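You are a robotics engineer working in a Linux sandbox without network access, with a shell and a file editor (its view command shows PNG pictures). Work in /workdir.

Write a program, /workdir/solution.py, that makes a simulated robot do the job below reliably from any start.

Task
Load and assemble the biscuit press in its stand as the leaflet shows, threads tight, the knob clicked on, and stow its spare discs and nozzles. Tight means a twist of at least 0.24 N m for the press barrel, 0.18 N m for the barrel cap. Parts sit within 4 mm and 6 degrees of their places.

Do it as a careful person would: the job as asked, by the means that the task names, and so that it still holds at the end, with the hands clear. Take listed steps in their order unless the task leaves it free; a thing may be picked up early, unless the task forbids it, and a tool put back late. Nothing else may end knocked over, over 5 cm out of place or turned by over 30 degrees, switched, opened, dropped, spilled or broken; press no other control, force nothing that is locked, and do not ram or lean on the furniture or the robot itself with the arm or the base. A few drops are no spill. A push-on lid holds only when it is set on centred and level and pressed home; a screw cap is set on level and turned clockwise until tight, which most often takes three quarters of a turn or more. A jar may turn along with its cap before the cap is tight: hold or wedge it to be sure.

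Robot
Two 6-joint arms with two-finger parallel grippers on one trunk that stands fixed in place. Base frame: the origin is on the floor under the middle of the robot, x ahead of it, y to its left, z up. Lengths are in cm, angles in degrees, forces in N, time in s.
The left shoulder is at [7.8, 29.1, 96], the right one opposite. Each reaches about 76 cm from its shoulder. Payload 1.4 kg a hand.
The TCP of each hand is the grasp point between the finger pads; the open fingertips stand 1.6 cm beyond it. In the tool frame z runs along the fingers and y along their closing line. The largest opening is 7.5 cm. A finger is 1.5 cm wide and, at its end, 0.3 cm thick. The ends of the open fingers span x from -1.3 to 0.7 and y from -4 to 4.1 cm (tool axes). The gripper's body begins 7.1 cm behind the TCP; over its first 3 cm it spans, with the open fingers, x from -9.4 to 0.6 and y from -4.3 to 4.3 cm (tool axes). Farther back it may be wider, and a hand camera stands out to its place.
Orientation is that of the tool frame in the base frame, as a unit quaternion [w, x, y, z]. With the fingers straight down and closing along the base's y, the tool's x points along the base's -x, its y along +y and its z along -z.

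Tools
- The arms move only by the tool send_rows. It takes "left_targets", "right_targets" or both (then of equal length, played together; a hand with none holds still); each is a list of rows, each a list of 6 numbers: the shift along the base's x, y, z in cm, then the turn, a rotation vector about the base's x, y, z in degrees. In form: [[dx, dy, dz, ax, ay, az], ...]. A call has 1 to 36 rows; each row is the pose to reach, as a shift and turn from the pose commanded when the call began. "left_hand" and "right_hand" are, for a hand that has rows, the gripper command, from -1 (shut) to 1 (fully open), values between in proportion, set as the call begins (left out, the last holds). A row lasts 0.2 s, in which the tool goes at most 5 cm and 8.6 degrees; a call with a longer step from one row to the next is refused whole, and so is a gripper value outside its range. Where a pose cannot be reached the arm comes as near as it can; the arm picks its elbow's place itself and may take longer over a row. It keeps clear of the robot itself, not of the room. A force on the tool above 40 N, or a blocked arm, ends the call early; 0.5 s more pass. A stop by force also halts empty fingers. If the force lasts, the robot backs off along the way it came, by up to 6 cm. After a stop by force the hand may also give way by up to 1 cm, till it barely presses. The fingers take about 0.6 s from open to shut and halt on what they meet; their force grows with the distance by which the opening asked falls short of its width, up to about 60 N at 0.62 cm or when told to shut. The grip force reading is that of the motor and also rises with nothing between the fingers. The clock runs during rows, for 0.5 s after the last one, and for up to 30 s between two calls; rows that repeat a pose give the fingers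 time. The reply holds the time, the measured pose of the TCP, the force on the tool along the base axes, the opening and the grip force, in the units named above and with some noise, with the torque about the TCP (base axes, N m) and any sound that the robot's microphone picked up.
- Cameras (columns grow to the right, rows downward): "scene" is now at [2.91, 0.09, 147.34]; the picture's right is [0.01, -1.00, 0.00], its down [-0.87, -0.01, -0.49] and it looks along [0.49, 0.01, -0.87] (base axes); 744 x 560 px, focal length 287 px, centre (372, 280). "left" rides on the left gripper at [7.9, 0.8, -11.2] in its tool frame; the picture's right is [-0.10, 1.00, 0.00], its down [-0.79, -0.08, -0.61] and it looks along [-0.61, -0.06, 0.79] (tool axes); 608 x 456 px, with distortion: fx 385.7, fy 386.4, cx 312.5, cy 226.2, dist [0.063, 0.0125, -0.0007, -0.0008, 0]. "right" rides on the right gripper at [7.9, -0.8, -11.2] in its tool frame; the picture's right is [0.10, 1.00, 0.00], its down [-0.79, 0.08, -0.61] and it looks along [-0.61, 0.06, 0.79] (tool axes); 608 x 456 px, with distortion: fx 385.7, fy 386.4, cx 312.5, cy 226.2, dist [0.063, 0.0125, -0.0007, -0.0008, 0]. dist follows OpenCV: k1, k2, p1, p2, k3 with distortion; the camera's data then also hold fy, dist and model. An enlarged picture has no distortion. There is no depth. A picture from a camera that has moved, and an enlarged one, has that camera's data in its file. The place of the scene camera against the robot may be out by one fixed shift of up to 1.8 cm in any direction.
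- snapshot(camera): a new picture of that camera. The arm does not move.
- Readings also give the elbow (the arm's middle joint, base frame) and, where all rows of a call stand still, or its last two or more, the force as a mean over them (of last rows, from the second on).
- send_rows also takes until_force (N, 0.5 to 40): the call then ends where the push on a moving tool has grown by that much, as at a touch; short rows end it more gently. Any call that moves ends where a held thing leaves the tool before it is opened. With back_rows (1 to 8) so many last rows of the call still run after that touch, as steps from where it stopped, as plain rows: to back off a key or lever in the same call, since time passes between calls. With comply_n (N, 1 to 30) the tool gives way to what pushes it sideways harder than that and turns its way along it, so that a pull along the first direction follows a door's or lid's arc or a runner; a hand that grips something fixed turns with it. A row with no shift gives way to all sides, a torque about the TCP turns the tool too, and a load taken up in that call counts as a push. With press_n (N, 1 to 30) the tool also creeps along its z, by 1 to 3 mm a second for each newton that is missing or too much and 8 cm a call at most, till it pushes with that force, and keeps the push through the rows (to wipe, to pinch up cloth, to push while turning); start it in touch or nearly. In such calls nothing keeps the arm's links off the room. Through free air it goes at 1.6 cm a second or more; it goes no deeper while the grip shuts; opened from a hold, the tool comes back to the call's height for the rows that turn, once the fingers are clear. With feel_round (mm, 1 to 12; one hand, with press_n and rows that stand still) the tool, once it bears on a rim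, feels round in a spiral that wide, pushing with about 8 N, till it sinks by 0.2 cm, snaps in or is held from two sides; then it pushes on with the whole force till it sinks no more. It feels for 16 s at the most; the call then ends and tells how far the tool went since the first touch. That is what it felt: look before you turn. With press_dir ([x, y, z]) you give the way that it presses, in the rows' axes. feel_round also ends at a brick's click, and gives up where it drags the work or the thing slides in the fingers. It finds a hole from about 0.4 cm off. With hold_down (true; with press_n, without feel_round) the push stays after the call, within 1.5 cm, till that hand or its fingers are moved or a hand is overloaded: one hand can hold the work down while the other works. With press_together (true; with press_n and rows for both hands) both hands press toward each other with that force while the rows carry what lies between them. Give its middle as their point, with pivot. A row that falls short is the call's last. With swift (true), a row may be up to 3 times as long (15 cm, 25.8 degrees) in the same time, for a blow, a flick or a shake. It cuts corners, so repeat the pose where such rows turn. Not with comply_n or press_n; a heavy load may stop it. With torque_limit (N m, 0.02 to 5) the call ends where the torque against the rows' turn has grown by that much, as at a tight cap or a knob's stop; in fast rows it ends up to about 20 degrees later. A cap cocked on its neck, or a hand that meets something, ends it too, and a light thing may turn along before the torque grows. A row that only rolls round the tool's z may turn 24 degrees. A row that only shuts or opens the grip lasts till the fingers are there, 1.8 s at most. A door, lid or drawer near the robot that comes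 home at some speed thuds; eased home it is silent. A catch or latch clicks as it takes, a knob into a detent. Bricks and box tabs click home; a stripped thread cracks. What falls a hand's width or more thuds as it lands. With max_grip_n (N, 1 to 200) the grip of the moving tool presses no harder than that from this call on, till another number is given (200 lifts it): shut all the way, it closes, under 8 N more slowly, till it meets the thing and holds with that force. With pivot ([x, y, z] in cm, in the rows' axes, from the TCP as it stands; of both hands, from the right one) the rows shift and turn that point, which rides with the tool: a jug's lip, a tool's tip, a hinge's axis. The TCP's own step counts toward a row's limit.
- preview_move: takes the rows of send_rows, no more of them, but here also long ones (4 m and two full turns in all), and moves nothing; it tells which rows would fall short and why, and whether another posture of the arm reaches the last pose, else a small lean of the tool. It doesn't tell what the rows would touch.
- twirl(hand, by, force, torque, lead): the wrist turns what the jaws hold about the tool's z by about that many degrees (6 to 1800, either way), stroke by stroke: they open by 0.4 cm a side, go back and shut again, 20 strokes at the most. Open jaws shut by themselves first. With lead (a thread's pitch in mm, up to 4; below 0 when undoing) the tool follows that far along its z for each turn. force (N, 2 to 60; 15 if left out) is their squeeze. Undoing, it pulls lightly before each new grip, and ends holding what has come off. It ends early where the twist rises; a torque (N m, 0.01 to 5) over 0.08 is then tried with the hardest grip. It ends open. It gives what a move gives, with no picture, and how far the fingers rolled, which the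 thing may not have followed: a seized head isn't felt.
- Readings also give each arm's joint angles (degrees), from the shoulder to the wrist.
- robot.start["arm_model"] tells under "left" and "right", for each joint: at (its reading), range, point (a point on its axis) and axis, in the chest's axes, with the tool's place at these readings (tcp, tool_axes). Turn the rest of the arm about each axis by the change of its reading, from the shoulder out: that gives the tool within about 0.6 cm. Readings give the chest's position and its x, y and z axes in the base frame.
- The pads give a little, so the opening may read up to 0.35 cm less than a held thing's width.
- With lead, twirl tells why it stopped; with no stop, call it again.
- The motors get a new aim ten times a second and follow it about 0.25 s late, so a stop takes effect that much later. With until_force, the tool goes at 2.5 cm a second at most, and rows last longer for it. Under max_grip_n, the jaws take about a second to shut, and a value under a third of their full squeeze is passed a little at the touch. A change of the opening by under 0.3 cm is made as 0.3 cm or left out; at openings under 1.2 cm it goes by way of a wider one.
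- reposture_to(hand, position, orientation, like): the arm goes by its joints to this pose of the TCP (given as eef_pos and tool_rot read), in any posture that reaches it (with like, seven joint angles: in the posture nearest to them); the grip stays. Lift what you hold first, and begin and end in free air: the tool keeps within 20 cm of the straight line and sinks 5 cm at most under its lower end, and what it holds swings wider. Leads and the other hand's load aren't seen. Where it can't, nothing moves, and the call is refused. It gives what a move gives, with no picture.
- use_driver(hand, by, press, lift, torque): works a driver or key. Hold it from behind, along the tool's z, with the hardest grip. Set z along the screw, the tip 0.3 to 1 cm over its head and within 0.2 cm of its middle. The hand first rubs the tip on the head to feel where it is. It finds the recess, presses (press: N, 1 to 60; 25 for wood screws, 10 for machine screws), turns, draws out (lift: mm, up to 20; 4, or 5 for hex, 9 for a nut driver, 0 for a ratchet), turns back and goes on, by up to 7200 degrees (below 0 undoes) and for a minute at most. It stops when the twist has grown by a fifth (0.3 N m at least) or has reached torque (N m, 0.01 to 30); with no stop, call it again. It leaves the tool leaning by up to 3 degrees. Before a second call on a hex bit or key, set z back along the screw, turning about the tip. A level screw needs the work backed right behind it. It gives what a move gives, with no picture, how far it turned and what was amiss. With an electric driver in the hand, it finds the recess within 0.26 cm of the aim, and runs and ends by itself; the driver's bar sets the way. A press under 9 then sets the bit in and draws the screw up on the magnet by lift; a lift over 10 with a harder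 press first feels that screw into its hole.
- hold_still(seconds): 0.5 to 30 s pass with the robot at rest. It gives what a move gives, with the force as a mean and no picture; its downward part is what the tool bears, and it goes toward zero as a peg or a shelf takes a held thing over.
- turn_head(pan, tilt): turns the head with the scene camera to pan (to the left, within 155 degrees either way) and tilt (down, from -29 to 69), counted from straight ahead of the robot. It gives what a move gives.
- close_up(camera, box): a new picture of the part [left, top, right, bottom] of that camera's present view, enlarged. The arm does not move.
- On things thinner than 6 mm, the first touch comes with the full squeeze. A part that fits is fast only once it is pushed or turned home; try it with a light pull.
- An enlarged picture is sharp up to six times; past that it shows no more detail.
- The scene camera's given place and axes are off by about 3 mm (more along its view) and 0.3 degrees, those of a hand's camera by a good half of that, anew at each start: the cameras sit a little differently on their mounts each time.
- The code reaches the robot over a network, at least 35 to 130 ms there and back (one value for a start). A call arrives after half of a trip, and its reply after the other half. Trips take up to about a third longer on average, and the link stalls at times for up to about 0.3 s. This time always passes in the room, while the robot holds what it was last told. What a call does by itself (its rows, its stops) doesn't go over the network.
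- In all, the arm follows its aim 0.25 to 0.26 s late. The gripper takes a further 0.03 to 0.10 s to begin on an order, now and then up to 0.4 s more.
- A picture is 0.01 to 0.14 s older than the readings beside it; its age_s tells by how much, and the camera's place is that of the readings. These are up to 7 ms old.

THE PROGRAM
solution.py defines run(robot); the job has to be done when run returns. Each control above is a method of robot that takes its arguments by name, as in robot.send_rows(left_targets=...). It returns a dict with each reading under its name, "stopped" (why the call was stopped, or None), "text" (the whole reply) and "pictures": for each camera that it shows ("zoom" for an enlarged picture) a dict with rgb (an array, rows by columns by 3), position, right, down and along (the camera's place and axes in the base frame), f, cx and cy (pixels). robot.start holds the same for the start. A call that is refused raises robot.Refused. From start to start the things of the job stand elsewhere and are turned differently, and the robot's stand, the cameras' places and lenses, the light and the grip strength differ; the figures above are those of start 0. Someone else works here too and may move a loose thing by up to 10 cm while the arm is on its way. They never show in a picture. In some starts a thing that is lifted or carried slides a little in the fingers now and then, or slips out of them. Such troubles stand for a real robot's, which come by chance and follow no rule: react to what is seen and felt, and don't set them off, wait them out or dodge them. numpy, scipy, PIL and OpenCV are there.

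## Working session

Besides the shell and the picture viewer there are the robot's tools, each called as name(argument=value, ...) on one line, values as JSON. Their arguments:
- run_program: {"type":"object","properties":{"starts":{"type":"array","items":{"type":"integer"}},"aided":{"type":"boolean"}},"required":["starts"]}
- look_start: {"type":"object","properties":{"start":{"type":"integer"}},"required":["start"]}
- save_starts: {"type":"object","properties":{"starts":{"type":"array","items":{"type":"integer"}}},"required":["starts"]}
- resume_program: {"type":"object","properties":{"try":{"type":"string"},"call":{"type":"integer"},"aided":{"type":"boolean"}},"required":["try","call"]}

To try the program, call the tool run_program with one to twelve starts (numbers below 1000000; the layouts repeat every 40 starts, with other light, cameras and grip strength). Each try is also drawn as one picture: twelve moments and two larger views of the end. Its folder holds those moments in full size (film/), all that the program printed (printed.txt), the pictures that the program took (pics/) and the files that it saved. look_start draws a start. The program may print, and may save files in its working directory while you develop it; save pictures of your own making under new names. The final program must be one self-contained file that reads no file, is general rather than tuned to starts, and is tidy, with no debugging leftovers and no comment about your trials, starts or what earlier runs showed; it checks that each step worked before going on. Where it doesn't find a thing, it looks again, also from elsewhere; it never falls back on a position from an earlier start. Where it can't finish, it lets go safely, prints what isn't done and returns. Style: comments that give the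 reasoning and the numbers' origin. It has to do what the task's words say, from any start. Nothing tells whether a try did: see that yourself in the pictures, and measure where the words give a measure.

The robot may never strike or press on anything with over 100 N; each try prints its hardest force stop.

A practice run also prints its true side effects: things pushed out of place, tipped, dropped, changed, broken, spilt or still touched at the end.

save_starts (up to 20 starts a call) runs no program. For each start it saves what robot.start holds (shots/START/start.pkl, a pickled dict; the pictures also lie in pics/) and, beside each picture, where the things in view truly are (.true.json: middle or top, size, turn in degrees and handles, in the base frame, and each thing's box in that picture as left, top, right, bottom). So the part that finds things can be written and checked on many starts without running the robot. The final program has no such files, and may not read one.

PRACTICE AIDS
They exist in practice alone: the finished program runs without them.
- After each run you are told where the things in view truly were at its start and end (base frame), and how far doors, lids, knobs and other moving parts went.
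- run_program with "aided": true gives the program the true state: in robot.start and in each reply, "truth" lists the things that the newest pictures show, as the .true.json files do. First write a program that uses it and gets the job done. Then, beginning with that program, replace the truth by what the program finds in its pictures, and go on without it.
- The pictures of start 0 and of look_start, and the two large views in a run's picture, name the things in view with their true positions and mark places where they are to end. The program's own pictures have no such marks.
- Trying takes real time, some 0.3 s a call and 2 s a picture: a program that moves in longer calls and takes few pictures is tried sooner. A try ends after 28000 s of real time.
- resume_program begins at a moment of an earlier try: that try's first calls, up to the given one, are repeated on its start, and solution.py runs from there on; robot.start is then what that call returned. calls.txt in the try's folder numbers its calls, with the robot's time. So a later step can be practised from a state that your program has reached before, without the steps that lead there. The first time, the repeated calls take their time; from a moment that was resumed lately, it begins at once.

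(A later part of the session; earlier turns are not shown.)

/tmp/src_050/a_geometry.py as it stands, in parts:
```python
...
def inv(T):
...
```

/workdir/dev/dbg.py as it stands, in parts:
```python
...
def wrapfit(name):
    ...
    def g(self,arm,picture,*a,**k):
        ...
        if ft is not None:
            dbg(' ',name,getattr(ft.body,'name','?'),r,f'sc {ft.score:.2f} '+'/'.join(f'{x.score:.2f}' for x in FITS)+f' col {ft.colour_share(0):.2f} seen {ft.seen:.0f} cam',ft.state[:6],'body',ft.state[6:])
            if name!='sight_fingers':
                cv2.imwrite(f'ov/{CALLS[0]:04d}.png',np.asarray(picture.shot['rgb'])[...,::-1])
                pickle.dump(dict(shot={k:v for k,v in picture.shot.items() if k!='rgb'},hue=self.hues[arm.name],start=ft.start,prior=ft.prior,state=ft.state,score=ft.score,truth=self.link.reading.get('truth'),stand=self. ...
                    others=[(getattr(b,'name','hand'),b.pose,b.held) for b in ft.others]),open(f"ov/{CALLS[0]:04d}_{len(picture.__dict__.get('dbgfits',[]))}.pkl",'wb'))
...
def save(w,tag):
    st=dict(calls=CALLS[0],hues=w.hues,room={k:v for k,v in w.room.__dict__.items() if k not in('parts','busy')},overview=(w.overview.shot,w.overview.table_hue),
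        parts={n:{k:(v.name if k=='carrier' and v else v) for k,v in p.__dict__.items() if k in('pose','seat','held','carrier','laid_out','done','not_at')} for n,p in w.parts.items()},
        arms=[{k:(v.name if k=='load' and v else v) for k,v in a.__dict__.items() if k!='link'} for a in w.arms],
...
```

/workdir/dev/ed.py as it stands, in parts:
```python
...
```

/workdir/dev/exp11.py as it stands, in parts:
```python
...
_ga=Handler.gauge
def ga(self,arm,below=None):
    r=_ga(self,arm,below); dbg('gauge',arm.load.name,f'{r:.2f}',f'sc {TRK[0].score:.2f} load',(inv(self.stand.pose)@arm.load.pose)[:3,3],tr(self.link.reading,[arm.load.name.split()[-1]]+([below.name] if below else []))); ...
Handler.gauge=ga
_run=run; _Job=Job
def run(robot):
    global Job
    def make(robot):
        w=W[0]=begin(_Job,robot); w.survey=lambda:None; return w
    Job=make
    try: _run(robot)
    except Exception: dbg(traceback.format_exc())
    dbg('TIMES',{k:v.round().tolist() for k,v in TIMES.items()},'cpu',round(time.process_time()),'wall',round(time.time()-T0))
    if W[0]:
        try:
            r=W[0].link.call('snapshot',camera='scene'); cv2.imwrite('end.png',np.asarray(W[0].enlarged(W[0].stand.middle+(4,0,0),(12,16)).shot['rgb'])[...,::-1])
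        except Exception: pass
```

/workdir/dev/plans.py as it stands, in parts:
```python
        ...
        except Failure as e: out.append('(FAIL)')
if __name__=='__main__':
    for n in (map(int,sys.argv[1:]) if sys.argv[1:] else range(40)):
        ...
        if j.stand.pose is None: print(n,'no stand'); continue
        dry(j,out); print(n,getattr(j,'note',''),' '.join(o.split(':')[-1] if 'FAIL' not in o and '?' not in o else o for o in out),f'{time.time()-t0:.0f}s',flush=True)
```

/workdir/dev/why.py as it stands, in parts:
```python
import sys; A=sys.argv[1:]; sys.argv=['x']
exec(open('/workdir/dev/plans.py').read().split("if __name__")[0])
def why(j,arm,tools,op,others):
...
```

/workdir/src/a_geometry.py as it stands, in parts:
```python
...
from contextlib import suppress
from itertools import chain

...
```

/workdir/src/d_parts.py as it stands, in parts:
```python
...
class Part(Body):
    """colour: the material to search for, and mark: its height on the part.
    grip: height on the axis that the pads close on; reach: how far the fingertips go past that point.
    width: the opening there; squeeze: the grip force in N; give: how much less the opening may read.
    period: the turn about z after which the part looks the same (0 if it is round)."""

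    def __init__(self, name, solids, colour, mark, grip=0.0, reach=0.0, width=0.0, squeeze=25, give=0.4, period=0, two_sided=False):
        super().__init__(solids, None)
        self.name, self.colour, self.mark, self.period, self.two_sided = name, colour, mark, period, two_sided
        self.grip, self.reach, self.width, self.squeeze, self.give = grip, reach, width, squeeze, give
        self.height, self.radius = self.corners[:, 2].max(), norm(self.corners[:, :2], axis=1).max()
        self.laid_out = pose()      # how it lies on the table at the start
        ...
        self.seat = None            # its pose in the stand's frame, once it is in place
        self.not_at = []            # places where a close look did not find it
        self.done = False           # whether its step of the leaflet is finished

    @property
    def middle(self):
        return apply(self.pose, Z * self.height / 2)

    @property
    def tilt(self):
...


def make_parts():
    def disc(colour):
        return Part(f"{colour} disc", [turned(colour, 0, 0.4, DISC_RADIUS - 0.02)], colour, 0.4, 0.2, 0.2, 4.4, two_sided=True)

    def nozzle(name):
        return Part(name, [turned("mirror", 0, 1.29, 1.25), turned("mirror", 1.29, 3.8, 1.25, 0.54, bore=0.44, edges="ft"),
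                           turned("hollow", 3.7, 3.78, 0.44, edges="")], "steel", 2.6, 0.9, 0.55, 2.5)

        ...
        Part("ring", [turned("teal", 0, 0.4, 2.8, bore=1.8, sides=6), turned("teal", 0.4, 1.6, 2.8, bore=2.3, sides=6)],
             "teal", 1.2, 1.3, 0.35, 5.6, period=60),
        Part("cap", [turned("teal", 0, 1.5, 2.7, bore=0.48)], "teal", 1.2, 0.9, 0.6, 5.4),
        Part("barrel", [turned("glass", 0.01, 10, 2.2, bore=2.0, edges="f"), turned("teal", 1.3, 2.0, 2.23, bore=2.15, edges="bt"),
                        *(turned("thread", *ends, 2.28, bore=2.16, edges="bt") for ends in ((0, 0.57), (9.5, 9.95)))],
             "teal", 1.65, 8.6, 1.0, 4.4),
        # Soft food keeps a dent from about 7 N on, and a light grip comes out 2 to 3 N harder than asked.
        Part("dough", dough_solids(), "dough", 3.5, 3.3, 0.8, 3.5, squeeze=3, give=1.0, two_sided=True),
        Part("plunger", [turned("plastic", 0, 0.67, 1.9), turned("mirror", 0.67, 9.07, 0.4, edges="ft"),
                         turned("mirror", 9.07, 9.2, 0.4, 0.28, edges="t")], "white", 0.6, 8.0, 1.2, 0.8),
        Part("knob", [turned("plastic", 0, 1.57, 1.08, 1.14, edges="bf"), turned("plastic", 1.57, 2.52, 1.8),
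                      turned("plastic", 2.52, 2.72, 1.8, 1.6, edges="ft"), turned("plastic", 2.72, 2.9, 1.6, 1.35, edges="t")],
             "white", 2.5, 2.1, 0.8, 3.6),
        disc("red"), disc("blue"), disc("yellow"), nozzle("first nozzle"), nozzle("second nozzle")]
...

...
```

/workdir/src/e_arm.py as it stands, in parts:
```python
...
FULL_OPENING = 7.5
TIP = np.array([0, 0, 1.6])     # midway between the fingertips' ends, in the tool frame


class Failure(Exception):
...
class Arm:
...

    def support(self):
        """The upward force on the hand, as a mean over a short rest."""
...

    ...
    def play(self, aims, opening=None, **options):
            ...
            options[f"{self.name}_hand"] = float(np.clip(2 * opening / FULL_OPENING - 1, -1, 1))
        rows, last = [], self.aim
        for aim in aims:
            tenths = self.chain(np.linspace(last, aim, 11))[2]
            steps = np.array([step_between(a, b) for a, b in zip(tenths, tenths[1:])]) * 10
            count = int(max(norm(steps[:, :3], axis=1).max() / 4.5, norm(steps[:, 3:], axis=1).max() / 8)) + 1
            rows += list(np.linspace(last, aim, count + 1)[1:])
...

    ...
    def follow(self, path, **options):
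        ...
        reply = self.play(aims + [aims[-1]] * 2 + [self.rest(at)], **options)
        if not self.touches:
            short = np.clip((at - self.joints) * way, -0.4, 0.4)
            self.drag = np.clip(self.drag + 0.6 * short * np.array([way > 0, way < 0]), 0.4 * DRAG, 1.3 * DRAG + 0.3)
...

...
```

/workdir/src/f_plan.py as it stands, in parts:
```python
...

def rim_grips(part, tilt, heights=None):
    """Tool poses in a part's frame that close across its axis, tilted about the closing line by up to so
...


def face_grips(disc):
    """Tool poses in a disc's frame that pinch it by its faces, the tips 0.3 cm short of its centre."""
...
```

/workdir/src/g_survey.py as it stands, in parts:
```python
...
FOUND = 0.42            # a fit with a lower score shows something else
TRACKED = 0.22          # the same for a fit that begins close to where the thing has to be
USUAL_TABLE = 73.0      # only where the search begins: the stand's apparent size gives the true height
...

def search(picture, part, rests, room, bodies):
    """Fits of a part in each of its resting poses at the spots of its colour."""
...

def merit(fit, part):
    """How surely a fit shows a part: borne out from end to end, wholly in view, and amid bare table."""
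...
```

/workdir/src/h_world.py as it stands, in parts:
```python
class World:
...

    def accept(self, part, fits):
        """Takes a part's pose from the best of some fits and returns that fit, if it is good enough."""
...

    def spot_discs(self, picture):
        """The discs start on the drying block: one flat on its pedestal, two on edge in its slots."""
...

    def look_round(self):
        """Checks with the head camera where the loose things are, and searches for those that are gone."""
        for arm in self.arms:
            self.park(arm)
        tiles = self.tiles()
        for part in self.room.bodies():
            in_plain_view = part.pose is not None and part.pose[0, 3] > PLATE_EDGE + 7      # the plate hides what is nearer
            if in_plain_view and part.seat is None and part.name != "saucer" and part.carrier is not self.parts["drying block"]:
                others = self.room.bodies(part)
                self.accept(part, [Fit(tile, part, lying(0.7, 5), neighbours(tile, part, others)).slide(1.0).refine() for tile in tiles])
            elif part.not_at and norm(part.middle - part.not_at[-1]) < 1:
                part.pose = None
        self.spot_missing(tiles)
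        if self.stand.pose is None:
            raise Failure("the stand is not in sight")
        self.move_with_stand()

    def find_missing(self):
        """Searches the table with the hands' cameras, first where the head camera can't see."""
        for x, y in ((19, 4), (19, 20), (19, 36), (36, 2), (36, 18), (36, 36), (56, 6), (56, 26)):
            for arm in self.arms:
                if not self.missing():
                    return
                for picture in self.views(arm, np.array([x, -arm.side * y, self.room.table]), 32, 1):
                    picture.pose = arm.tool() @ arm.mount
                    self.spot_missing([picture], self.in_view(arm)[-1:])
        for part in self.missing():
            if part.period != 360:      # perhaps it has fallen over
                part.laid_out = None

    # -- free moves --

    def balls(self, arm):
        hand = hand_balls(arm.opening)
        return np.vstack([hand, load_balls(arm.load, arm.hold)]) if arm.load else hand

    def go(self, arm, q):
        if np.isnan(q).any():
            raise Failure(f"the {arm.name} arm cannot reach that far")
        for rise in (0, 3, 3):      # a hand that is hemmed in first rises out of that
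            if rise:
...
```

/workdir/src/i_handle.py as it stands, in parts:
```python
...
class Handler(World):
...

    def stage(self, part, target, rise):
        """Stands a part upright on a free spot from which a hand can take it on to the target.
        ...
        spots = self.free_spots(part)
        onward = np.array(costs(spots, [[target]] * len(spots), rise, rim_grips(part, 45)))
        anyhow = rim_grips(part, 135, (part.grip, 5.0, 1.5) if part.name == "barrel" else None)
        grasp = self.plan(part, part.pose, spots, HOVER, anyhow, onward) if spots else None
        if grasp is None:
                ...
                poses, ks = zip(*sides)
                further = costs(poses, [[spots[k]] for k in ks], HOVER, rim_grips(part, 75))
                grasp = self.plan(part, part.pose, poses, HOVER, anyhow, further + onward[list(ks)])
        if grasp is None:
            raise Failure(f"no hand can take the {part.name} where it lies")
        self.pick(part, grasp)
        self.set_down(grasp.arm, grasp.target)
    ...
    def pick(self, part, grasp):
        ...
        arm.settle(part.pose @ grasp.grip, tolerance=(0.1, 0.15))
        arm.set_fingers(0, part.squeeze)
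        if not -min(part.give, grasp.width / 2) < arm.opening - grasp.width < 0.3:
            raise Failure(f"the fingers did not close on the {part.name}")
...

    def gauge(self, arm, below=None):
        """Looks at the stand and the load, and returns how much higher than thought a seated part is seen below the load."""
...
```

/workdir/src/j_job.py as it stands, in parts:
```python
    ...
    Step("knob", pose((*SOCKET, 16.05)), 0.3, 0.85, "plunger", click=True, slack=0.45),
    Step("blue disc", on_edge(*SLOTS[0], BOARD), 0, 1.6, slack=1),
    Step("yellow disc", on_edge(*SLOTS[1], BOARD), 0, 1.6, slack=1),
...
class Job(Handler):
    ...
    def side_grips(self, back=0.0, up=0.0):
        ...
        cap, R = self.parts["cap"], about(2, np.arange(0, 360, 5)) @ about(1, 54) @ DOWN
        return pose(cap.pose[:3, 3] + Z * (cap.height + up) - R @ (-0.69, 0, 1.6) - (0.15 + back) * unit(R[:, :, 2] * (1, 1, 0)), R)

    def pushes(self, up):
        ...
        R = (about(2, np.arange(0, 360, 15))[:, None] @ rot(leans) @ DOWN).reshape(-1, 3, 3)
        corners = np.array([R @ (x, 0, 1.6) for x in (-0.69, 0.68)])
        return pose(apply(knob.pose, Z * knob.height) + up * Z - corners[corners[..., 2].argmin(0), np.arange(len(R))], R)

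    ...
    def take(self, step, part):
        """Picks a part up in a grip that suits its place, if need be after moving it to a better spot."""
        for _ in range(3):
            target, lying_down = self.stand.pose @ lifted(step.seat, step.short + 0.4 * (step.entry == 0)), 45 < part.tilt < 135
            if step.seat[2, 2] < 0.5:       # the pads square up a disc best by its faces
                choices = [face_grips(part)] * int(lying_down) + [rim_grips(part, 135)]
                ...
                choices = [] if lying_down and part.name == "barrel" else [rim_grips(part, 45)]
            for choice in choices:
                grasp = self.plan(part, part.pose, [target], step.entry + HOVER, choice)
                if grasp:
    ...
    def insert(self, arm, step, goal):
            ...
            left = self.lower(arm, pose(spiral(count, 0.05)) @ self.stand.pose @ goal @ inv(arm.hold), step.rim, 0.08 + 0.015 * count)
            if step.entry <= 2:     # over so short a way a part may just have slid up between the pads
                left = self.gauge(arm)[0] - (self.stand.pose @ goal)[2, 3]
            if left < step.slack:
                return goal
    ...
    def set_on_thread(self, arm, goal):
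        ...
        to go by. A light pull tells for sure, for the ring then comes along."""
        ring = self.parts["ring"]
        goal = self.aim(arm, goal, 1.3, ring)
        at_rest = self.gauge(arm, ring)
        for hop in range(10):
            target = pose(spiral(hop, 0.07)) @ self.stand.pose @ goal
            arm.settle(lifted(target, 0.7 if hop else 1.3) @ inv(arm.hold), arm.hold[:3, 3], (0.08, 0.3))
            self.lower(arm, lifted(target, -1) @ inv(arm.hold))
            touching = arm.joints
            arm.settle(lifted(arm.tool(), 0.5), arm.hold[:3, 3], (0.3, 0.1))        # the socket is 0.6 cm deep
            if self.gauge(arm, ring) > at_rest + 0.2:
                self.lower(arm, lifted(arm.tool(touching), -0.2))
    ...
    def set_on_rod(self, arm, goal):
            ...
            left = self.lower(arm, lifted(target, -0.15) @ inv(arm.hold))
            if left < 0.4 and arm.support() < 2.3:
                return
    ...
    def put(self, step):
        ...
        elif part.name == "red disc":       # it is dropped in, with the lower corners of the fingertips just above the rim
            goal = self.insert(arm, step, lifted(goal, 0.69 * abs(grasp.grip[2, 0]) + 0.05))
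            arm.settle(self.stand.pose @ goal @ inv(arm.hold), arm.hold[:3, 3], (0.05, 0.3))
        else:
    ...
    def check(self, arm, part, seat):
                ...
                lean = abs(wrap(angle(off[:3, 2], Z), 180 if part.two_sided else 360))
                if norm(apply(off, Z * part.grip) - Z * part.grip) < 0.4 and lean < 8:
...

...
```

View /workdir/view/m.png

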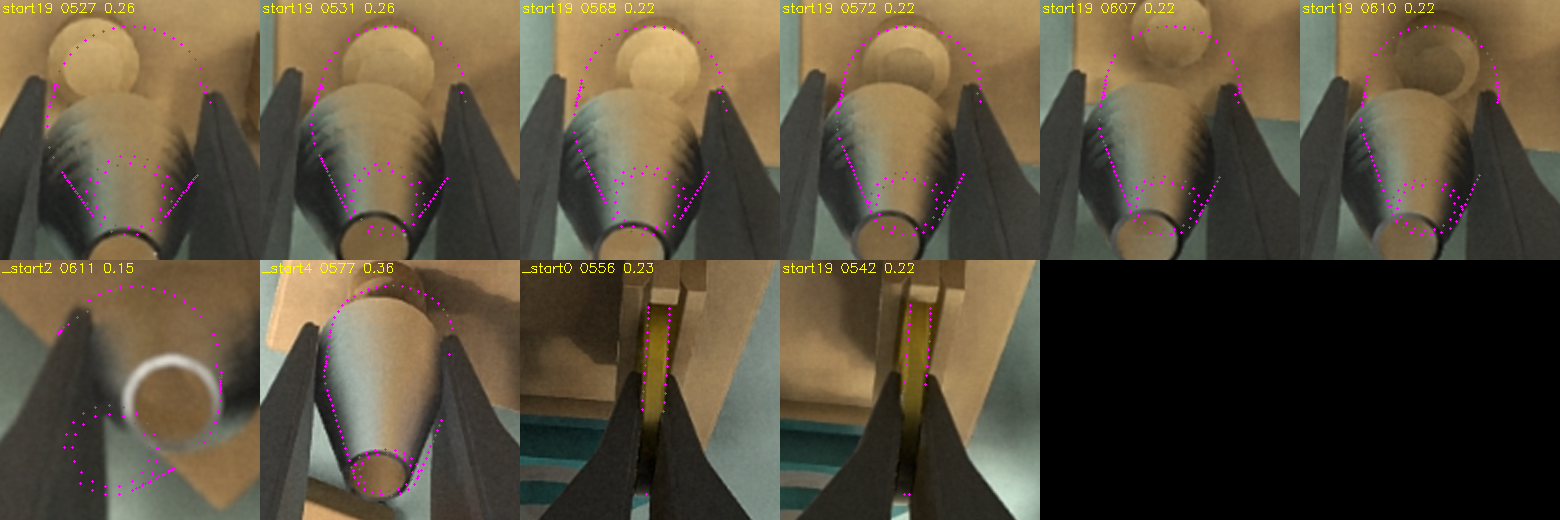

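```bash
cd /workdir; cat > /tmp/e3.py <<'EOF'
exec(open('/workdir/dev/ed.py').read())
# ---- gauge / insert ----
between('i','    def gauge(',None,'''    def gauge(self, arm):
        """Looks at the stand and the load together. Returns the picture, and whether it shows the load."""
        picture = self.picture(arm.name)
        self.sight_stand(arm, picture)
        return picture, self.sight_load(arm, picture)
''')
between('j','            if step.entry <= 2:','            if left < step.slack','''            if step.entry <= 2:     # over so short a way a part may just have slid or tipped between the pads
                if not self.gauge(arm)[1] and step.name == "dough":
                    raise Failure("the dough has tipped in the fingers")
                left = (arm.load.pose - self.stand.pose @ goal)[2, 3]
''')
sub('j','''        ring = self.parts["ring"]
        goal = self.aim(arm, goal, 1.3, ring)
        at_rest = self.gauge(arm, ring)
''','''        ring = self.parts["ring"]

        def ring_height():
            picture, _ = self.gauge(arm)
            return track(picture, ring, spread((0.07, 0.07, 0.4), 0.3), neighbours(picture, ring, self.in_view(arm)), 0.4).pose[2, 3]
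        goal = self.aim(arm, goal, 1.3, ring)
        at_rest = ring_height()
''')
sub('j','if self.gauge(arm, ring) > at_rest + 0.2:','if ring_height() > at_rest + 0.2:')
sub('j','arm.support() < 2.3:','arm.support() < 2.2 + 0.1 * hop:')

# ---- parts ----
sub('d','''    grip: height on the axis that the pads close on; reach: how far the fingertips go past that point.
''','''    grips: heights on the axis that the pads close on, the usual one first; reach: how far the fingertips go past that point.
''')
sub('d','''mark, grip=0.0, reach=0.0,''','''mark, grips=(0,), reach=0.0,''')
sub('d','''        self.grip, self.reach, self.width, self.squeeze, self.give = grip, reach, width, squeeze, give
''','''        self.grips, self.grip, self.reach, self.width, self.squeeze, self.give = grips, grips[0], reach, width, squeeze, give
''')
sub('d','''        self.not_at = []            # places where a close look did not find it
''','''        self.not_at = []            # places where a close look did not find it
        self.leads = []             # places where it may have fallen, still to be looked at
''')
sub('d','colour, 0.4, 0.2, 0.2, 4.4,','colour, 0.4, [0.2], 0.2, 4.4,')
sub('d','"steel", 2.6, 0.9, 0.55, 2.5','"steel", 2.6, [0.9], 0.55, 2.5')
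sub('d','"teal", 1.2, 1.3, 0.35, 5.6','"teal", 1.2, [1.3, 0.8, 0.3], 0.35, 5.6')
sub('d','"teal", 1.2, 0.9, 0.6, 5.4','"teal", 1.2, [0.9, 0.4], 0.6, 5.4')
sub('d','"teal", 1.65, 8.6, 1.0, 4.4','"teal", 1.65, [8.6, 5, 1.5], 1.0, 4.4')
sub('d','"dough", 3.5, 3.3, 0.8, 3.5','"dough", 3.5, [3.3], 0.8, 3.5')
sub('d','"white", 0.6, 8.0, 1.2, 0.8','"white", 0.6, [8, 5.5, 3.5], 1.2, 0.8')
sub('d','"white", 2.5, 2.1, 0.8, 3.6','"white", 2.5, [2.1, 1.7], 0.8, 3.6')
open('src/d_parts.py','a').write('''

def leaning_poses(part):
    """Poses at every tilt, with the lowest point on a flat top at the origin."""
    turns = (about(1, np.arange(20, 91 if part.two_sided else 161, 20))[:, None] @ about(2, np.arange(0, part.period or 1, 30))).reshape(-1, 3, 3)
    return [pose((-R[0, 2] * part.mark, 0, -(part.corners @ R[2]).min()), R) for R in turns]


def come_to_rest(part, T, table):
    """A measured pose, made exact if it is close to one in which the part rests on the table."""
    for rest in resting_poses(part):
        for sign in (1, -1) if part.two_sided else (1,):
            axis = about(2, heading(T[:3, 2])) @ (abs(rest[0, 2]), 0, sign * rest[2, 2])
            exact = pose(swing(T[:3, 2], axis) @ (-T[:3, 2] * part.height / 2) + apply(T, Z * part.height / 2), swing(T[:3, 2], axis) @ T[:3, :3])
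            gap = apply(exact, part.corners)[:, 2].min() - table
            if angle(T[:3, 2], axis) < 7 and abs(gap) < 0.45:
                return lifted(exact, -gap)
    return T
''')

# ---- arm ----
sub('e','''TIP = np.array([0, 0, 1.6])     # midway between the fingertips' ends, in the tool frame
''','''TIP = np.array([0, 0, 1.6])     # midway between the fingertips' ends, in the tool frame
TIP_CORNERS = TIP + np.outer((-0.69, 0.69), X)
''')
sub('e','''        rows, last = [], self.aim
''','''        # A row may be 5 cm and 8.6 degrees long. A load is carried at half that speed, so it doesn't fly far if it slips.
        rows, last, longest = [], self.aim, (2.3, 6) if self.load else (4.5, 8)
''')
sub('e','''.max() / 4.5, norm(steps[:, 3:], axis=1).max() / 8)) + 1''','''.max() / longest[0], norm(steps[:, 3:], axis=1).max() / longest[1])) + 1''')
sub('e','''        if not self.touches:
            short''','''        if self.has_lost_load:
            raise Failure(f"the {self.load.name} has slipped out of the fingers")
        if not self.touches:
            short''')
sub('e','''    def support(self):''','''    @property
    def has_lost_load(self):
        return self.load is not None and self.opening < self.held_width / 2

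    def support(self):''')

# ---- grips ----
between('f','def rim_grips(','def face_grips','''def rim_grips(part, tilt, anywhere=False):
    """Tool poses in a part's frame that close across its axis, tilted about the closing line by up to so
    many degrees from straight down its axis. Returns them, a cost that prefers deep grips, and the opening."""
    R = about(2, 90) @ about(1, np.arange(-tilt, tilt + 1, 7.5)) @ DOWN        # closing along x, across the ring's flats
    grips, costs = [], []
    for height in part.grips if anywhere else [part.grip]:
        for share in (1, 0.6, 0.3) if part.reach > 0.5 else (1,):
            # The pads widen backward, so the middle of a deep grip lies behind the TCP.
            grips.append(pose(Z * height + R @ (np.array([0.3, 0, 1]) * part.reach * share - TIP), R))
            costs.append(np.full(len(R), 3 * (1 - share) + (height != part.grip)))
    return np.concatenate(grips), np.concatenate(costs), part.width


def flat_grips(disc):
    """Tool poses in a disc's frame that take it by its rim off a flat top, with the fingertips' lowest corners on that top."""
    tilts = np.arange(-45, 46, 7.5)
    R = about(2, 90) @ about(1, tilts) @ DOWN
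    corners = apply(pose(R=R), TIP_CORNERS)
    # The less the fingers tilt, the more of their ends' width is low enough to touch the rim.
    shift = np.clip(np.abs(tilts) / 45, 0, 1)[:, None] * 0.8 * (corners[np.arange(len(R)), corners[..., 2].argmin(1)] - R @ TIP) + R @ TIP
    shift[:, 2] = corners[..., 2].min(1) - 0.08
    return pose(-shift, R), (tilts / 30) ** 2, disc.width


''')

# ---- search ----
between('g','def search(','def merit(','''def colour_spots(picture, part, room, known):
    """Pixels where a spot of a part's colour and size stands out, other than on some known bodies."""
    columns, rows = np.meshgrid(*[np.arange(0, n, 4) for n in picture.size])
    grid = np.stack([columns, rows], -1)
    ground = picture.at_height(grid, room.table + 0.7 * part.mark).reshape(*rows.shape, 3)
    size = min(part.radius, 7) * picture.focal[0] / 4 / np.median(norm(ground - picture.pose[:3, 3], axis=2))
    heat, table = picture.likeness(part.colour), picture.likeness("table")
    if part.colour == "steel":      # it mirrors the table, so only its edges amid bare table give it away
        heat = heat * np.clip(np.hypot(*np.gradient(picture.light)) * 25 - 0.4, 0, 1) * cv2.blur(table, (int(20 * size) + 1,) * 2)
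    if part.colour == "white":      # glare makes the pale table nearly white too
        heat = heat * (1 - table)
    heat = blobs(cv2.blur(heat * ~covered_by(picture, known, 3), (4, 4))[rows, columns], size)
    # What stands right before a leaflet blends with it on the map, hence the 3 cm of grace.
    heat *= (room.look_up(room.backdrop, ground[..., :2] - (3, 0)) > 0) & (room.look_up(room.beyond, ground[..., :2]) < 4)
    for _ in range(3 if part.radius > 5 else 5):
        peak = np.unravel_index(heat.argmax(), heat.shape)
        if heat[peak] < 0.015:
            return
        heat[norm(grid - grid[peak], axis=2) < 4 * 1.5 * size] = 0
        yield grid[peak]


def fits_at(picture, part, pixel, rests, floor, doubt, reach, bodies):
    """The best few fits of a part near a pixel, in some poses on a floor of the given height, facing any way."""
    trials = []
    for rest in rests:
        spot, slant = picture.at_height(pixel, floor + apply(rest, Z * part.mark)[2])[0], abs(rest[0, 2])
        for yaw in np.arange(0, 360, 15 / slant) if slant > 0.05 else np.arange(0, part.period or 1, 10):
            body = Body(part.solids, upright((*spot[:2], floor), yaw) @ rest)
            trials.append(Fit(picture, body, doubt, neighbours(picture, body, bodies)).slide(reach))
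    return [fit.refine() for fit in sorted(trials, key=lambda f: -f.score)[:3] if fit.score > 0.2]


def search(picture, part, room, bodies):
    """Fits of a part as it was laid out, at each spot of its colour where there is room for it."""
    known = [b for b in bodies if b.held or b.colour == part.colour or part.colour in ("steel", "white")]
    doubt, reach = lying(3, 10, 3 if part.name == "barrel" else 0.3), min(0.6 * part.radius, 2.2) + 0.6
    for pixel in colour_spots(picture, part, room, known):
        for fit in fits_at(picture, part, pixel, [part.laid_out], room.table, doubt, reach, bodies):
            foot = np.r_[apply(fit.pose, Z * part.height / 2)[:2], room.table + 0.9]
            if all(gaps_to(body, foot[None], np.array([0.5])) > 0 for body in room.bodies(part, part.carrier)):
                yield fit


def search_fallen(picture, part, room, bodies, place=None):
    """Fits of a part at any tilt, on the table or on other things: at each spot of its colour, and round a given place."""
    twins = [b for b in room.bodies(part) if b.colour == part.colour and b.name not in ("barrel", "plunger")]
    spots = [(pixel, min(0.6 * part.radius, 2.2) + 0.8) for pixel in colour_spots(picture, part, room, twins + [b for b in bodies if b.held])]
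    for pixel, reach in spots + ([] if place is None else [(picture.pixel([place])[0], 4.0)]):
        floors = [room.table + 0.3]
        for body in room.bodies(part):
            top = apply(body.pose, body.corners)[:, 2].max() - 1
            if np.abs(np.subtract(floors, top)).min() > 1.5 and gaps_to(body, picture.at_height(pixel, top + part.mark), np.zeros(1)) < part.mark + 1:
                floors.append(top)
        for floor in floors:
            for fit in fits_at(picture, part, pixel, resting_poses(part) + leaning_poses(part), floor, spread((3, 3, 1), 8), reach, bodies):
                if all(norm(apply(fit.pose, Z * part.height / 2) - twin.middle) > 1.5 for twin in twins):
                    yield fit


''')
sub('g','''TRACKED = 0.22 ''','''GLIMPSED = 0.3          # the same for a find that more looks are to bear out
TRACKED = 0.22 ''')

# ---- world ----
between('h','    def accept(','    def spot_discs','''    def accept(self, part, fits, needed=FOUND):
        """Takes a part's pose from the best of some fits and returns that fit, if it is good enough."""
        best = max(fits, key=lambda fit: merit(fit, part), default=None)
        if best is None or merit(best, part) < needed:
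            part.pose = None
            return None
        part.pose = best.pose
        if part.name == "drying block":
            self.spot_discs(best.picture)
        if part.name == "dough" and part.carrier:
            part.carrier.pose = part.pose @ inv(part.laid_out)
        return best

    def spot(self, pictures, part, others=()):
        """Searches pictures for a part: as it was laid out or, once it has been handled, however it may lie."""
        bodies = self.room.bodies(part) + list(others)
        if part.laid_out is not None:
            return self.accept(part, [fit for picture in pictures for fit in search(picture, part, self.room, bodies)])
        part.carrier = None
        if self.accept(part, [fit for picture in pictures for fit in search_fallen(picture, part, self.room, bodies)]):
            part.leads.append(part.middle)

''')
between('h','    def look_round(','    # -- free moves','''    def look_round(self):
        """Checks with the head camera where the loose things are, and searches for those that are gone."""
        for arm in self.arms:
            self.park(arm)
        tiles = self.tiles()
        for part in self.room.bodies():
            if part.pose is None or part.seat is not None or part.name == "saucer" or part.carrier is self.parts["drying block"]:
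                continue
            if part.laid_out is None:       # it may lie any way, which takes a close look to tell
                part.leads.append(part.middle)
            elif part.pose[0, 3] > PLATE_EDGE + 7:      # the plate hides what is nearer
                others = self.room.bodies(part)
                self.accept(part, [Fit(tile, part, lying(0.7, 5), neighbours(tile, part, others)).slide(1.0).refine() for tile in tiles])
            elif part.not_at and norm(part.middle - part.not_at[-1]) < 1:
                part.pose = None
        self.spot_missing(tiles)
        if self.stand.pose is None:
            raise Failure("the stand is not in sight")
        self.move_with_stand()

    def seek(self, part):
        """Follows the leads to a fallen part with a hand's camera. Two more looks, from two sides, have to bear out a find."""
        while part.leads:
            place = part.leads.pop(0)
            arm = min(self.arms, key=lambda arm: norm(arm.base - place))
            for picture in self.views(arm, place, 28, 2):
                picture.pose, bodies = arm.tool() @ arm.mount, [body for body in self.in_view(arm) if body is not part]
                if self.accept(part, list(search_fallen(picture, part, self.room, bodies, place)), GLIMPSED):
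                    looks = (self.sight(arm, look, part, spread(0.4, 4), 1.0) for look in self.views(arm, part.middle, 22, 3))
                    if len(list(islice(filter(None, looks), 2))) == 2:
                        part.pose, part.leads = come_to_rest(part, part.pose, self.room.table), []
                        return
                    part.not_at.append(part.middle)
            part.pose = None

    def find_missing(self):
        """Searches with the hands' cameras: where a lead points, then all over, first where the head camera can't see."""
        places = ((19, 4), (19, 20), (19, 36), (36, 2), (36, 18), (36, 36), (56, 6), (56, 26))
        for (x, y), arm in product(places, self.arms):
            for part in self.parts.values():
                self.seek(part)
            if not self.missing():
                return
            for picture in self.views(arm, np.array([x, -arm.side * y, self.room.table]), 32, 1):
                picture.pose = arm.tool() @ arm.mount
                self.spot_missing([picture], self.in_view(arm)[-1:])
        for part in self.missing():
            if part.period != 360:      # perhaps it has fallen over
                part.laid_out = None

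''')
sub('a','from itertools import chain','from itertools import chain, islice, product')

# ---- handling ----
sub('i','''        anyhow = rim_grips(part, 135, (part.grip, 5.0, 1.5) if part.name == "barrel" else None)
''','''        anyhow = flat_grips(part) if self.lies_flat(part) else rim_grips(part, 172.5, anywhere=True)
''')
sub('i','''rise, rim_grips(part, 45)))''','''rise, flat_grips(part) if part.height < 0.5 else rim_grips(part, 45)))''')
sub('i','''HOVER, rim_grips(part, 75))''','''HOVER, rim_grips(part, 75, anywhere=True))''')
sub('i','''    def stage(self''','''    def lies_flat(self, part):
        """Whether a part is a disc that lies face down, and not on the pedestal, which its rim overhangs."""
        return part.height < 0.5 and part.carrier is None and not 12 < part.tilt < 168

    def stage(self''')
sub('i','''        arm.set_fingers(0, part.squeeze)
''','''        if self.lies_flat(part):        # its rim is only 4 mm high, so the fingertips feel for what it lies on
            self.lower(arm, lifted(part.pose @ grasp.grip, -0.25))
        arm.set_fingers(0, part.squeeze)
''')
between('j','            if step.seat[2, 2] < 0.5:','            for choice in choices','''            if self.lies_flat(part):
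                choices = [flat_grips(part)]
            elif step.seat[2, 2] < 0.5:     # the pads square up a disc best by its faces
                choices = [face_grips(part)] * int(lying_down) + [rim_grips(part, 135)]
            else:                           # a barrel that is held askew can't be set on its thread level enough
                choices = [] if lying_down and part.name == "barrel" else [rim_grips(part, 45)]
''')
sub('j','''            goal = self.insert(arm, step, lifted(goal, 0.69 * abs(grasp.grip[2, 0]) + 0.05))
''','''            corner = apply(goal @ grasp.grip, TIP_CORNERS)[:, 2].min()
            goal = self.insert(arm, step, lifted(goal, max(step.seat[2, 3] + step.short + 0.05 - corner, 0)))
''')
sub('j','''        corners = np.array([R @ (x, 0, 1.6) for x in (-0.69, 0.68)])
''','''        corners = np.array([R @ corner for corner in TIP_CORNERS])
''')
sub('j','''R @ (-0.69, 0, 1.6) -''','''R @ TIP_CORNERS[0] -''')
sub('j','''        part.seat, part.pose, part.done = None, seen, False
''','''        if part.name == "red disc" and seen is not None:
            part.pose, part.leads = seen, []
        else:
            part.leads.append(part.middle)
        part.seat, part.done = None, False
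''')
sub('j','''                if norm(apply(off, Z * part.grip) - Z * part.grip) < 0.4 and lean < 8:
                    return
''','''                if norm(apply(off, Z * part.grip) - Z * part.grip) < 0.4 and lean < 8:
                    part.leads = []
                    return
''')
between('j','            if part and arm.opening > arm.held_width / 2:','            elif arm.read("finger_force")','''            if arm.has_lost_load:
                part.leads.append(np.r_[(arm.tool() @ arm.hold)[:2, 3], self.room.table + 2])
                arm.load, part.held, part.pose = None, False, None
                arm.line(drawn_up(arm.tool(), 5))       # it may have landed on end right between the fingers
            elif part:
                self.back_off(arm)
                self.set_down(arm, arm.taken_from)
''')
sub('j','''        if part.pose is None or norm((part.pose - self.stand.pose @ step.seat)[:2, 3]) < 4:
''','''        if part.seat is not None or any(norm((place - (self.stand.pose @ step.seat)[:3, 3])[:2]) < 4 for place in part.leads):
''')
sub('dev/exp11.py','''def ga(self,arm,below=None):
    r=_ga(self,arm,below); dbg('gauge',arm.load.name,f'{r:.2f}',f'sc {TRK[0].score:.2f} load',(inv(self.stand.pose)@arm.load.pose)[:3,3],tr(self.link.reading,[arm.load.name.split()[-1]]+([below.name] if below else []))); return r''',
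'''def ga(self,arm):
    r=_ga(self,arm); dbg('gauge',arm.load.name,r[1],f'sc {TRK[0].score:.2f} load',(inv(self.stand.pose)@arm.load.pose)[:3,3],tr(self.link.reading,[arm.load.name.split()[-1]]+['end ring']*(arm.load.name=='barrel'))); return r''')
sub('dev/exp11.py','Handler.gauge=ga','''Handler.gauge=ga
wraplog(Arm,'support')
_sk=World.seek
def sk(self,part):
    if not part.leads: return
    L=np.array(part.leads); t=time.process_time(); _sk(self,part)
    dbg('SEEK',part.name,L.round().tolist(),'->',None if part.pose is None else (part.middle.round(1).tolist(),'tilt',round(part.tilt),'hd',round(heading(part.pose[:3,2]))),f'{time.process_time()-t:.0f}s',tr(self.link.reading,[part.name.split()[-1]])); save(self,'seek')
World.seek=sk
_sfa=search_fallen
def search_fallen(picture,part,room,bodies,place=None):
    t=time.process_time(); fits=list(_sfa(picture,part,room,bodies,place)); best=sorted(fits,key=lambda f:-merit(f,part))[:3]
    dbg('  fallen',part.name,f'{time.process_time()-t:.0f}s',[(round(merit(f,part),2),round(f.score,2),apply(f.pose,Z*part.height/2).round(1).tolist(),round(angle(f.pose[:3,2],Z))) for f in best])
    k=f'ov/{CALLS[0]:04d}_f{len(glob.glob(f"ov/{CALLS[0]:04d}_f*.pk"))}'
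    pickle.dump(dict(shot=picture.shot,hue=picture.table_hue,pose=picture.pose,part=part.name,place=place,truth=W[0].link.reading.get('truth'),room={k:v for k,v in room.__dict__.items() if k not in('parts','busy')},
        poses={n:p.pose for n,p in room.parts.items()},hand=[(b.solids[0].material,b.pose) for b in bodies if b.held],opening=[a.opening for a in W[0].arms]),open(k+'.pk','wb')) if not picture.shot['f']>500 or best else 0
    if best: cv2.imwrite(k+'.jpg',overlay(best[:1],1.5,crop=False)[...,::-1])
    return fits''')
sub('dev/dbg.py',"'done','not_at')","'done','not_at','leads')")
sub('dev/dbg.py',"name=ft.body.name,held","name=getattr(ft.body,'name','dough'),held")
sub('dev/dbg.py',"getattr(ft.body,'name','?')","getattr(ft.body,'name','dough' if name=='sight_load' else '?')")
EOF
python3 /tmp/e3.py && dev/mk.sh dev/dbg.py dev/exp11.py && cat > dev/rests.py <<'EOF'
# rests.py PART... : offline take/stage for each resting pose at random spots
exec(open('/workdir/dev/plans.py').read().split("if __name__")[0])
def dry_take(j,step):
    p=j.parts[step.name]; got=[]
    def pick(part,g): got.append((g,part.pose)); part.carrier=None
    def set_down(arm,t): p.pose=t
    j.pick,j.set_down=pick,set_down
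    try: j.take(step,p); ok=''
    except Failure as e: ok='FAIL'
    return '+'.join(f"{g.arm.name[0]}{g.cost:.0f}({angle((T@g.grip)[:3,2],-Z):.0f}>{angle((g.target@g.grip)[:3,2],-Z):.0f})" for g,T in got)+ok
if __name__=='__main__':
  for name in sys.argv[1:]:
    step=[s for s in STEPS if s.name==name][0]
    for k,rest in enumerate(resting_poses(make_parts()[name])):
        out=[]; t0=time.time()
        for n in (0,2,3,12):
            rng=np.random.default_rng(n); j=world(n); p=j.parts[name]
            for s in STEPS[:STEPS.index(step)]: j.parts[s.name].seat=s.seat
            j.move_with_stand(); a=p.middle; b=(j.stand.pose@step.seat)[:3,3]
            for _ in range(300):
                xy=(a+(b-a)*rng.uniform(0,0.7))[:2]+rng.normal(0,4,2)
                p.pose=upright((*xy,j.room.table),rng.uniform(0,360))@rest; c=apply(p.pose,p.corners)
                if min(gaps_to(o,c,np.zeros(len(c))).min() for o in j.room.bodies(p))>1.0 and xy[0]>20: break
            p.carrier=p.laid_out=None
            out.append(dry_take(j,step))
        print(name,f'tilt {angle(rest[:3,2],Z):.0f}:',' | '.join(out),f'{time.time()-t0:.0f}s',flush=True)
EOF
(python3 dev/rests.py "red disc" "blue disc" dough plunger "first nozzle" > /tmp/r1.txt 2>&1 &); timeout 560 python3 dev/rests.py ring cap knob barrel > /tmp/r2.txt 2>&1; cat /tmp/r1.txt /tmp/r2.txt
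```

```text
red disc tilt 0: l1(8>8) | r4(30>30) | r1(8>8) | r2(15>15) 0s
blue disc tilt 0: FAIL | FAIL | FAIL | FAIL 4s
dough tilt 0: l0(8>8) | l0(8>8) | r0(8>8) | r2(30>30) 1s
dough tilt 90: l7(46>45) | l6(45>45) | r8(15>15)+r8(45>45) | r6(45>45) 11s
plunger tilt 0: l1(15>15) | l1(23>23) | r0(0>0) | l3(38>38) 1s
plunger tilt 100: l14(41>60)+l1(15>15) | l15(5>5)+l13(40>60)+l1(23>23) | l15(16>12)+l12(40>60)+r0(0>0) | l17(20>3)+l14(40>60)+r2(30>30) 55s
first nozzle tilt 0: r1(0>0) | r1(0>0) | r1(8>8) | r1(8>8) 1s
first nozzle tilt 90: r13(0>0)+r8(45>45) | r13(0>0)+r11(45>45) | r14(10>0)+r11(45>45) | r13(0>0)+r11(45>45) 38s
first nozzle tilt 106: r13(8>8)+r8(45>45) | r13(8>8)+r11(45>45) | r14(13>8)+r11(45>45) | r14(1>15)+r11(45>45) 41s
first nozzle tilt 180: r25(53>38)+r8(45>45) | r21(45>45)+r11(45>45) | r24(53>38)+l8(45>45) | r22(53>38)+r11(45>45) 38s
ring tilt 0: l0(0>0) | l0(0>0) | r0(8>8) | FAIL 1s
ring tilt 90: l12(31>31)+l9(58>38) | l12(31>31)+l9(58>38) | l10(58>38) | l18(41>41)+r11(58>38)+r2(23>23) 2s
ring tilt 180: FAIL | FAIL | FAIL | FAIL 3s
cap tilt 0: l1(8>8) | l2(15>15) | l1(8>8) | l5(38>38) 1s
cap tilt 90: l10(0>0)+l5(45>45) | l11(18>15)+l5(45>45) | l10(0>0)+l5(46>45) | l11(48>45) 39s
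cap tilt 180: l20(45>45)+l5(45>45) | l21(45>45)+l5(46>45) | l21(38>55)+r6(48>45) | l22(38>53)+r5(45>45) 37s
knob tilt 0: l1(15>15) | l1(15>15) | r1(23>23) | l3(38>38) 1s
knob tilt 65: l6(13>53)+l1(15>15) | l2(28>38) | r3(28>38) | l2(28>38) 5s
knob tilt 90: l3(8>17)+l2(28>38) | l3(15>10)+l2(35>30) | l9(45>45) | l8(45>45) 60s
knob tilt 180: l19(45>45)+l6(45>45) | l20(45>45)+l6(45>45) | l29(38>55)+r6(45>45) | l21(45>45)+r6(45>45) 57s
barrel tilt 0: l0(0>0) | l0(0>0) | FAIL | l2(30>30) 6s
barrel tilt 90: l5(15>15)+l4(38>53)+l0(0>0) | l6(31>60)+l0(0>0) | l7(30>68)+l0(0>0) | l15(33>75)+r1(23>23) 15s
barrel tilt 180: l10(53>38)+l4(38>53)+l0(0>0) | l10(60>30)+l4(38>53)+l0(0>0) | FAIL | l11(53>38)+r6(39>53)+r1(23>23) 30s
```

```bash
cd /workdir; cat > /tmp/e4.py <<'EOF'
exec(open('/workdir/dev/ed.py').read())
sub('j','BOARD), 0, 1.6, slack=1)','BOARD), 0.7, 0.9, slack=0.5)',0)
sub('i','''further + onward[list(ks)])''','''np.minimum(further + onward[list(ks)], 60))''')
sub('j','''        for _ in range(3):
            target, lying_down''','''        for _ in range(5):
            target, lying_down''')
sub('dev/rests.py',"out.append(dry_take(j,step))","at=p.middle; out.append(dry_take(j,step)); out[-1]+=str(at.round())*('FAIL' in out[-1])")
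EOF
python3 /tmp/e4.py; (python3 dev/rests.py "blue disc" "yellow disc" barrel > /tmp/r1.txt 2>&1 &); timeout 560 python3 dev/rests.py ring > /tmp/r2.txt 2>&1; sleep 20; cat /tmp/r1.txt /tmp/r2.txt
```

```text
blue disc tilt 0: r9(30>60) | r12(15>15)+r9(30>60) | FAIL[ 24. -25.  74.] | r9(30>60) 2s
yellow disc tilt 0: r11(0>0)+r9(30>60) | r13(23>23)+r9(30>60) | r9(30>60) | r9(30>60) 2s
barrel tilt 0: l0(0>0) | l0(0>0) | FAIL[52. 15. 78.] | l2(30>30) 7s
barrel tilt 90: l5(15>15)+l4(38>53)+l0(0>0) | l6(31>60)+l0(0>0) | l7(30>68)+l0(0>0) | l15(33>75)+r1(23>23) 15s
ring tilt 0: l0(0>0) | l0(0>0) | r0(8>8) | FAIL[72. 19. 74.] 1s
ring tilt 90: l12(31>31)+l9(58>38) | l12(31>31)+l9(58>38) | l10(58>38) | l18(41>41)+r11(58>38)+r2(23>23) 2s
ring tilt 180: FAIL[53. 21. 74.] | l70(38>58)+l13(31>31)+l9(58>38) | l70(38>58)+l12(31>31)+l9(58>38) | FAIL[72. 19. 74.] 4s
```

```bash
cd /workdir; cat /tmp/r1.txt | tail -1; cat > /tmp/t3.py <<'EOF'
exec(open('/workdir/dev/rests.py').read().split("if __name__")[0])
def setup(n,name,xy,k=0):
    step=[s for s in STEPS if s.name==name][0]; j=world(n); p=j.parts[name]
    for s in STEPS[:STEPS.index(step)]: j.parts[s.name].seat=s.seat
    j.move_with_stand(); p.pose=upright((*xy,j.room.table),0)@resting_poses(p)[k]; p.carrier=p.laid_out=None
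    return j,p,step
j,p,step=setup(3,'barrel',(52,15)); print('backdrop',j.room.gaps_to_backdrop(np.array([[52,15,74.],[52,15,83.]])), j.stand.pose[:3,3])
j,p,step=setup(3,'blue disc',(24,-25)); g,c,w=flat_grips(p)
print(j.stand.pose[:3,3],heading(j.stand.pose[:3,0]),{b.name:b.middle.round().tolist() for b in j.room.bodies() if b.seat is None})
for arm in j.arms:
    print(arm.name,'take',j.grip_costs(arm,p.pose@likenesses(p),g,6.4,5,j.room.bodies()).min(0))
    t=j.stand.pose@lifted(step.seat,step.short); print('put',j.grip_costs(arm,t@likenesses(p),g,5.2,5,j.room.bodies(p)).min(0))
j,p,step=setup(0,'ring',(53,21),2); g,c,w=rim_grips(p,172.5,True); print(j.room.gaps_to_backdrop(np.array([[53,21,74.]])))
for arm in j.arms:
    t=j.grip_costs(arm,p.pose@likenesses(p),g,7.5,5,j.room.bodies()).min(0); print(arm.name,[(round(angle(x[:3,2],-Z)),round(y,1)) for x,y in zip(g,t) if np.isfinite(y)])
EOF
python3 /tmp/t3.py
```

```text
barrel tilt 90: l5(15>15)+l4(38>53)+l0(0>0) | l6(31>60)+l0(0>0) | l7(30>68)+l0(0>0) | l15(33>75)+r1(23>23) 15sTraceback (most recent call last):
  File "/tmp/t3.py", line 1, in <module>
    exec(open('/workdir/dev/rests.py').read().split("if __name__")[0])
    ~~~~^^^^^^^^^^^^^^^^^^^^^^^^^^^^^^^^^^^^^^^^^^^^^^^^^^^^^^^^^^^^^^
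  File "<string>", line 2
    exec(open('/workdir/dev/plans.py').read().split("
                                                    ^
SyntaxError: unterminated string literal (detected at line 2)
```

```bash
cd /workdir; sed -i "1s/.*/exec(open('\/workdir\/dev\/rests.py').read().split('\\\\nif __name__')[0])/" /tmp/t3.py; head -1 /tmp/t3.py; python3 /tmp/t3.py
```

```text
exec(open('/workdir/dev/rests.py').read().split('\nif __name__')[0])
backdrop [0.  2.5] [35.27 -0.76 73.32]
[35.27 -0.76 73.32] 83.13221456553661 {'stand': [35.0, -1.0, 75.0], 'drying block': [36.0, -25.0, 75.0], 'saucer': [22.0, -0.0, 74.0], 'blue disc': [24.0, -25.0, 74.0], 'yellow disc': [39.0, -28.0, 77.0], 'first nozzle': [28.0, -32.0, 75.0], 'second nozzle': [37.0, -36.0, 75.0]}
left take [4.19 2.37 1.58 1.92  inf  inf  inf  inf  inf 3.46 3.93  inf  inf]
put [inf inf inf inf inf inf inf inf inf inf inf inf inf]
right take [ inf  inf 5.57  inf  inf  inf 3.3  1.87 1.12 1.24 2.34 4.03  inf]
put [inf inf inf inf inf inf inf inf inf inf inf inf inf]
[8.01]
left [(172, np.float64(0.2)), (165, np.float64(0.5)), (157, np.float64(1.2)), (135, np.float64(4.5)), (142, np.float64(2.5)), (150, np.float64(1.5)), (157, np.float64(1.0)), (165, np.float64(0.5)), (172, np.float64(0.2)), (172, np.float64(0.1)), (165, np.float64(0.2)), (157, np.float64(0.5)), (135, np.float64(3.3)), (142, np.float64(1.5)), (150, np.float64(0.9)), (157, np.float64(0.5)), (165, np.float64(0.2)), (172, np.float64(0.1))]
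right []
```

```bash
cd /workdir; cat > /tmp/e5.py <<'EOF'
exec(open('/workdir/dev/ed.py').read())
between('i','    def lies_flat(','        self.pick(part, grasp)','''    def pedestal(self):
        rack = self.parts["drying block"]
        return [] if rack.pose is None else [rack.pose @ pose((*PEDESTAL, 2.2))]

    def lies_flat(self, part, T):
        """Whether a part is a disc that lies face down, and not on the pedestal, which its rim overhangs."""
        return part.height < 0.5 and abs(T[2, 2]) > 0.97 and all(norm((T - top)[:3, 3]) > 1.5 for top in self.pedestal())

    def grip_choices(self, part, T, target):
        """The kinds of grip, best first, in which a part at pose T can be set into its place."""
        lying_down = abs(T[2, 2]) < 0.7
        if self.lies_flat(part, T):
            return [flat_grips(part)]
        if abs(target[2, 2]) < 0.5:     # the pads square up a disc best by its faces
            return [face_grips(part)] * int(lying_down) + [rim_grips(part, 135)]
        # A barrel that is held askew can't be set on its thread level enough.
        return [] if lying_down and part.name == "barrel" else [rim_grips(part, 45)]

    def stage(self, part, target, rise):
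        """Stands a part upright on a free spot from which a hand can take it on to the target.
        Where no hand can do that in one go, lays it on its side in a way that makes it possible."""
        def cost(source, end, height, choice):
            return getattr(self.plan(part, source, [end], height, choice), "cost", np.inf)

        spots = self.free_spots(part) + self.pedestal() * (part.name in ("blue disc", "yellow disc"))
        onward = np.array([cost(spot, target, rise, self.grip_choices(part, spot, target)[0]) for spot in spots])
        anyhow = flat_grips(part) if self.lies_flat(part, part.pose) else rim_grips(part, 172.5, anywhere=True)
        grasp = self.plan(part, part.pose, spots, HOVER, anyhow, onward) if spots else None
        sides = [(spots[k] @ upright((0, 0, 0), yaw) @ rest, k) for k in np.argsort(onward)[:5] for yaw in range(0, 360, 45)
                 for rest in resting_poses(part) if abs(rest[2, 2]) < 0.5]
        if grasp is None and sides:
            further = [onward[k] + cost(side, spots[k], HOVER, rim_grips(part, 75, anywhere=True)) for side, k in sides]
            grasp = self.plan(part, part.pose, [side for side, _ in sides], HOVER, anyhow, np.minimum(further, 60))
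        if grasp is None:
            raise Failure(f"no hand can take the {part.name} where it lies")
''')
sub('i','if self.lies_flat(part): ','if self.lies_flat(part, part.pose): ')
between('j','            target, lying_down = ','                grasp = self.plan(part, part.pose, [target]','''            target = self.stand.pose @ lifted(step.seat, step.short + 0.4 * (step.entry == 0))
            for choice in self.grip_choices(part, part.pose, target):
''')
sub('dev/rests.py',"and xy[0]>20","and xy[0]>20 and j.room.gaps_to_backdrop(c).min()>1.5 and xy[0]<66")
sub('dev/rests.py',"for n in (0,2,3,12):","for n in eval(os.environ.get('L','0,2,3,12')):")
EOF
python3 /tmp/e5.py; (L=3,8,17,20,27,28,32,5,19,38 python3 dev/rests.py "blue disc" "yellow disc" "red disc" > /tmp/r1.txt 2>&1 &); timeout 560 python3 dev/rests.py ring > /tmp/r2.txt 2>&1; sleep 30; cat /tmp/r1.txt /tmp/r2.txt
```

```text
blue disc tilt 0: FAIL[ 24. -25.  74.] | r9(30>60) | r8(0>0)+r6(45>45) | r9(30>60) | r9(30>60) | r9(30>60) | l10(30>60) | r10(30>60) | FAIL[ 29. -16.  74.] | r6(0>0)+r5(38>53) 6s
yellow disc tilt 0: r9(30>60) | r9(30>60) | r9(30>60) | r9(30>60) | r10(38>53) | r9(30>60) | r7(0>0)+r6(38>53) | r9(0>0)+r8(52>39) | r8(0>0)+r7(53>39) | r9(30>60) 5s
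red disc tilt 0: r1(8>8) | r1(8>8) | l1(0>0) | l1(0>0) | r1(0>0) | r1(0>0) | l1(0>0) | r1(8>8) | r1(0>0) | r3(23>23) 2s
ring tilt 0: l0(0>0) | l0(0>0) | r0(8>8) | r6(38>38)+r2(23>23) 0s
ring tilt 90: l12(30>30)+l9(58>38) | l12(31>31)+l9(58>38) | l10(58>38) | l13(30>30)+r11(58>38)+r2(23>23) 4s
ring tilt 180: FAIL[53. 21. 74.] | l70(38>58)+l12(31>31)+l9(58>38) | l70(38>58)+l12(30>30)+l9(58>38) | FAIL[56.  7. 74.] 6s
```

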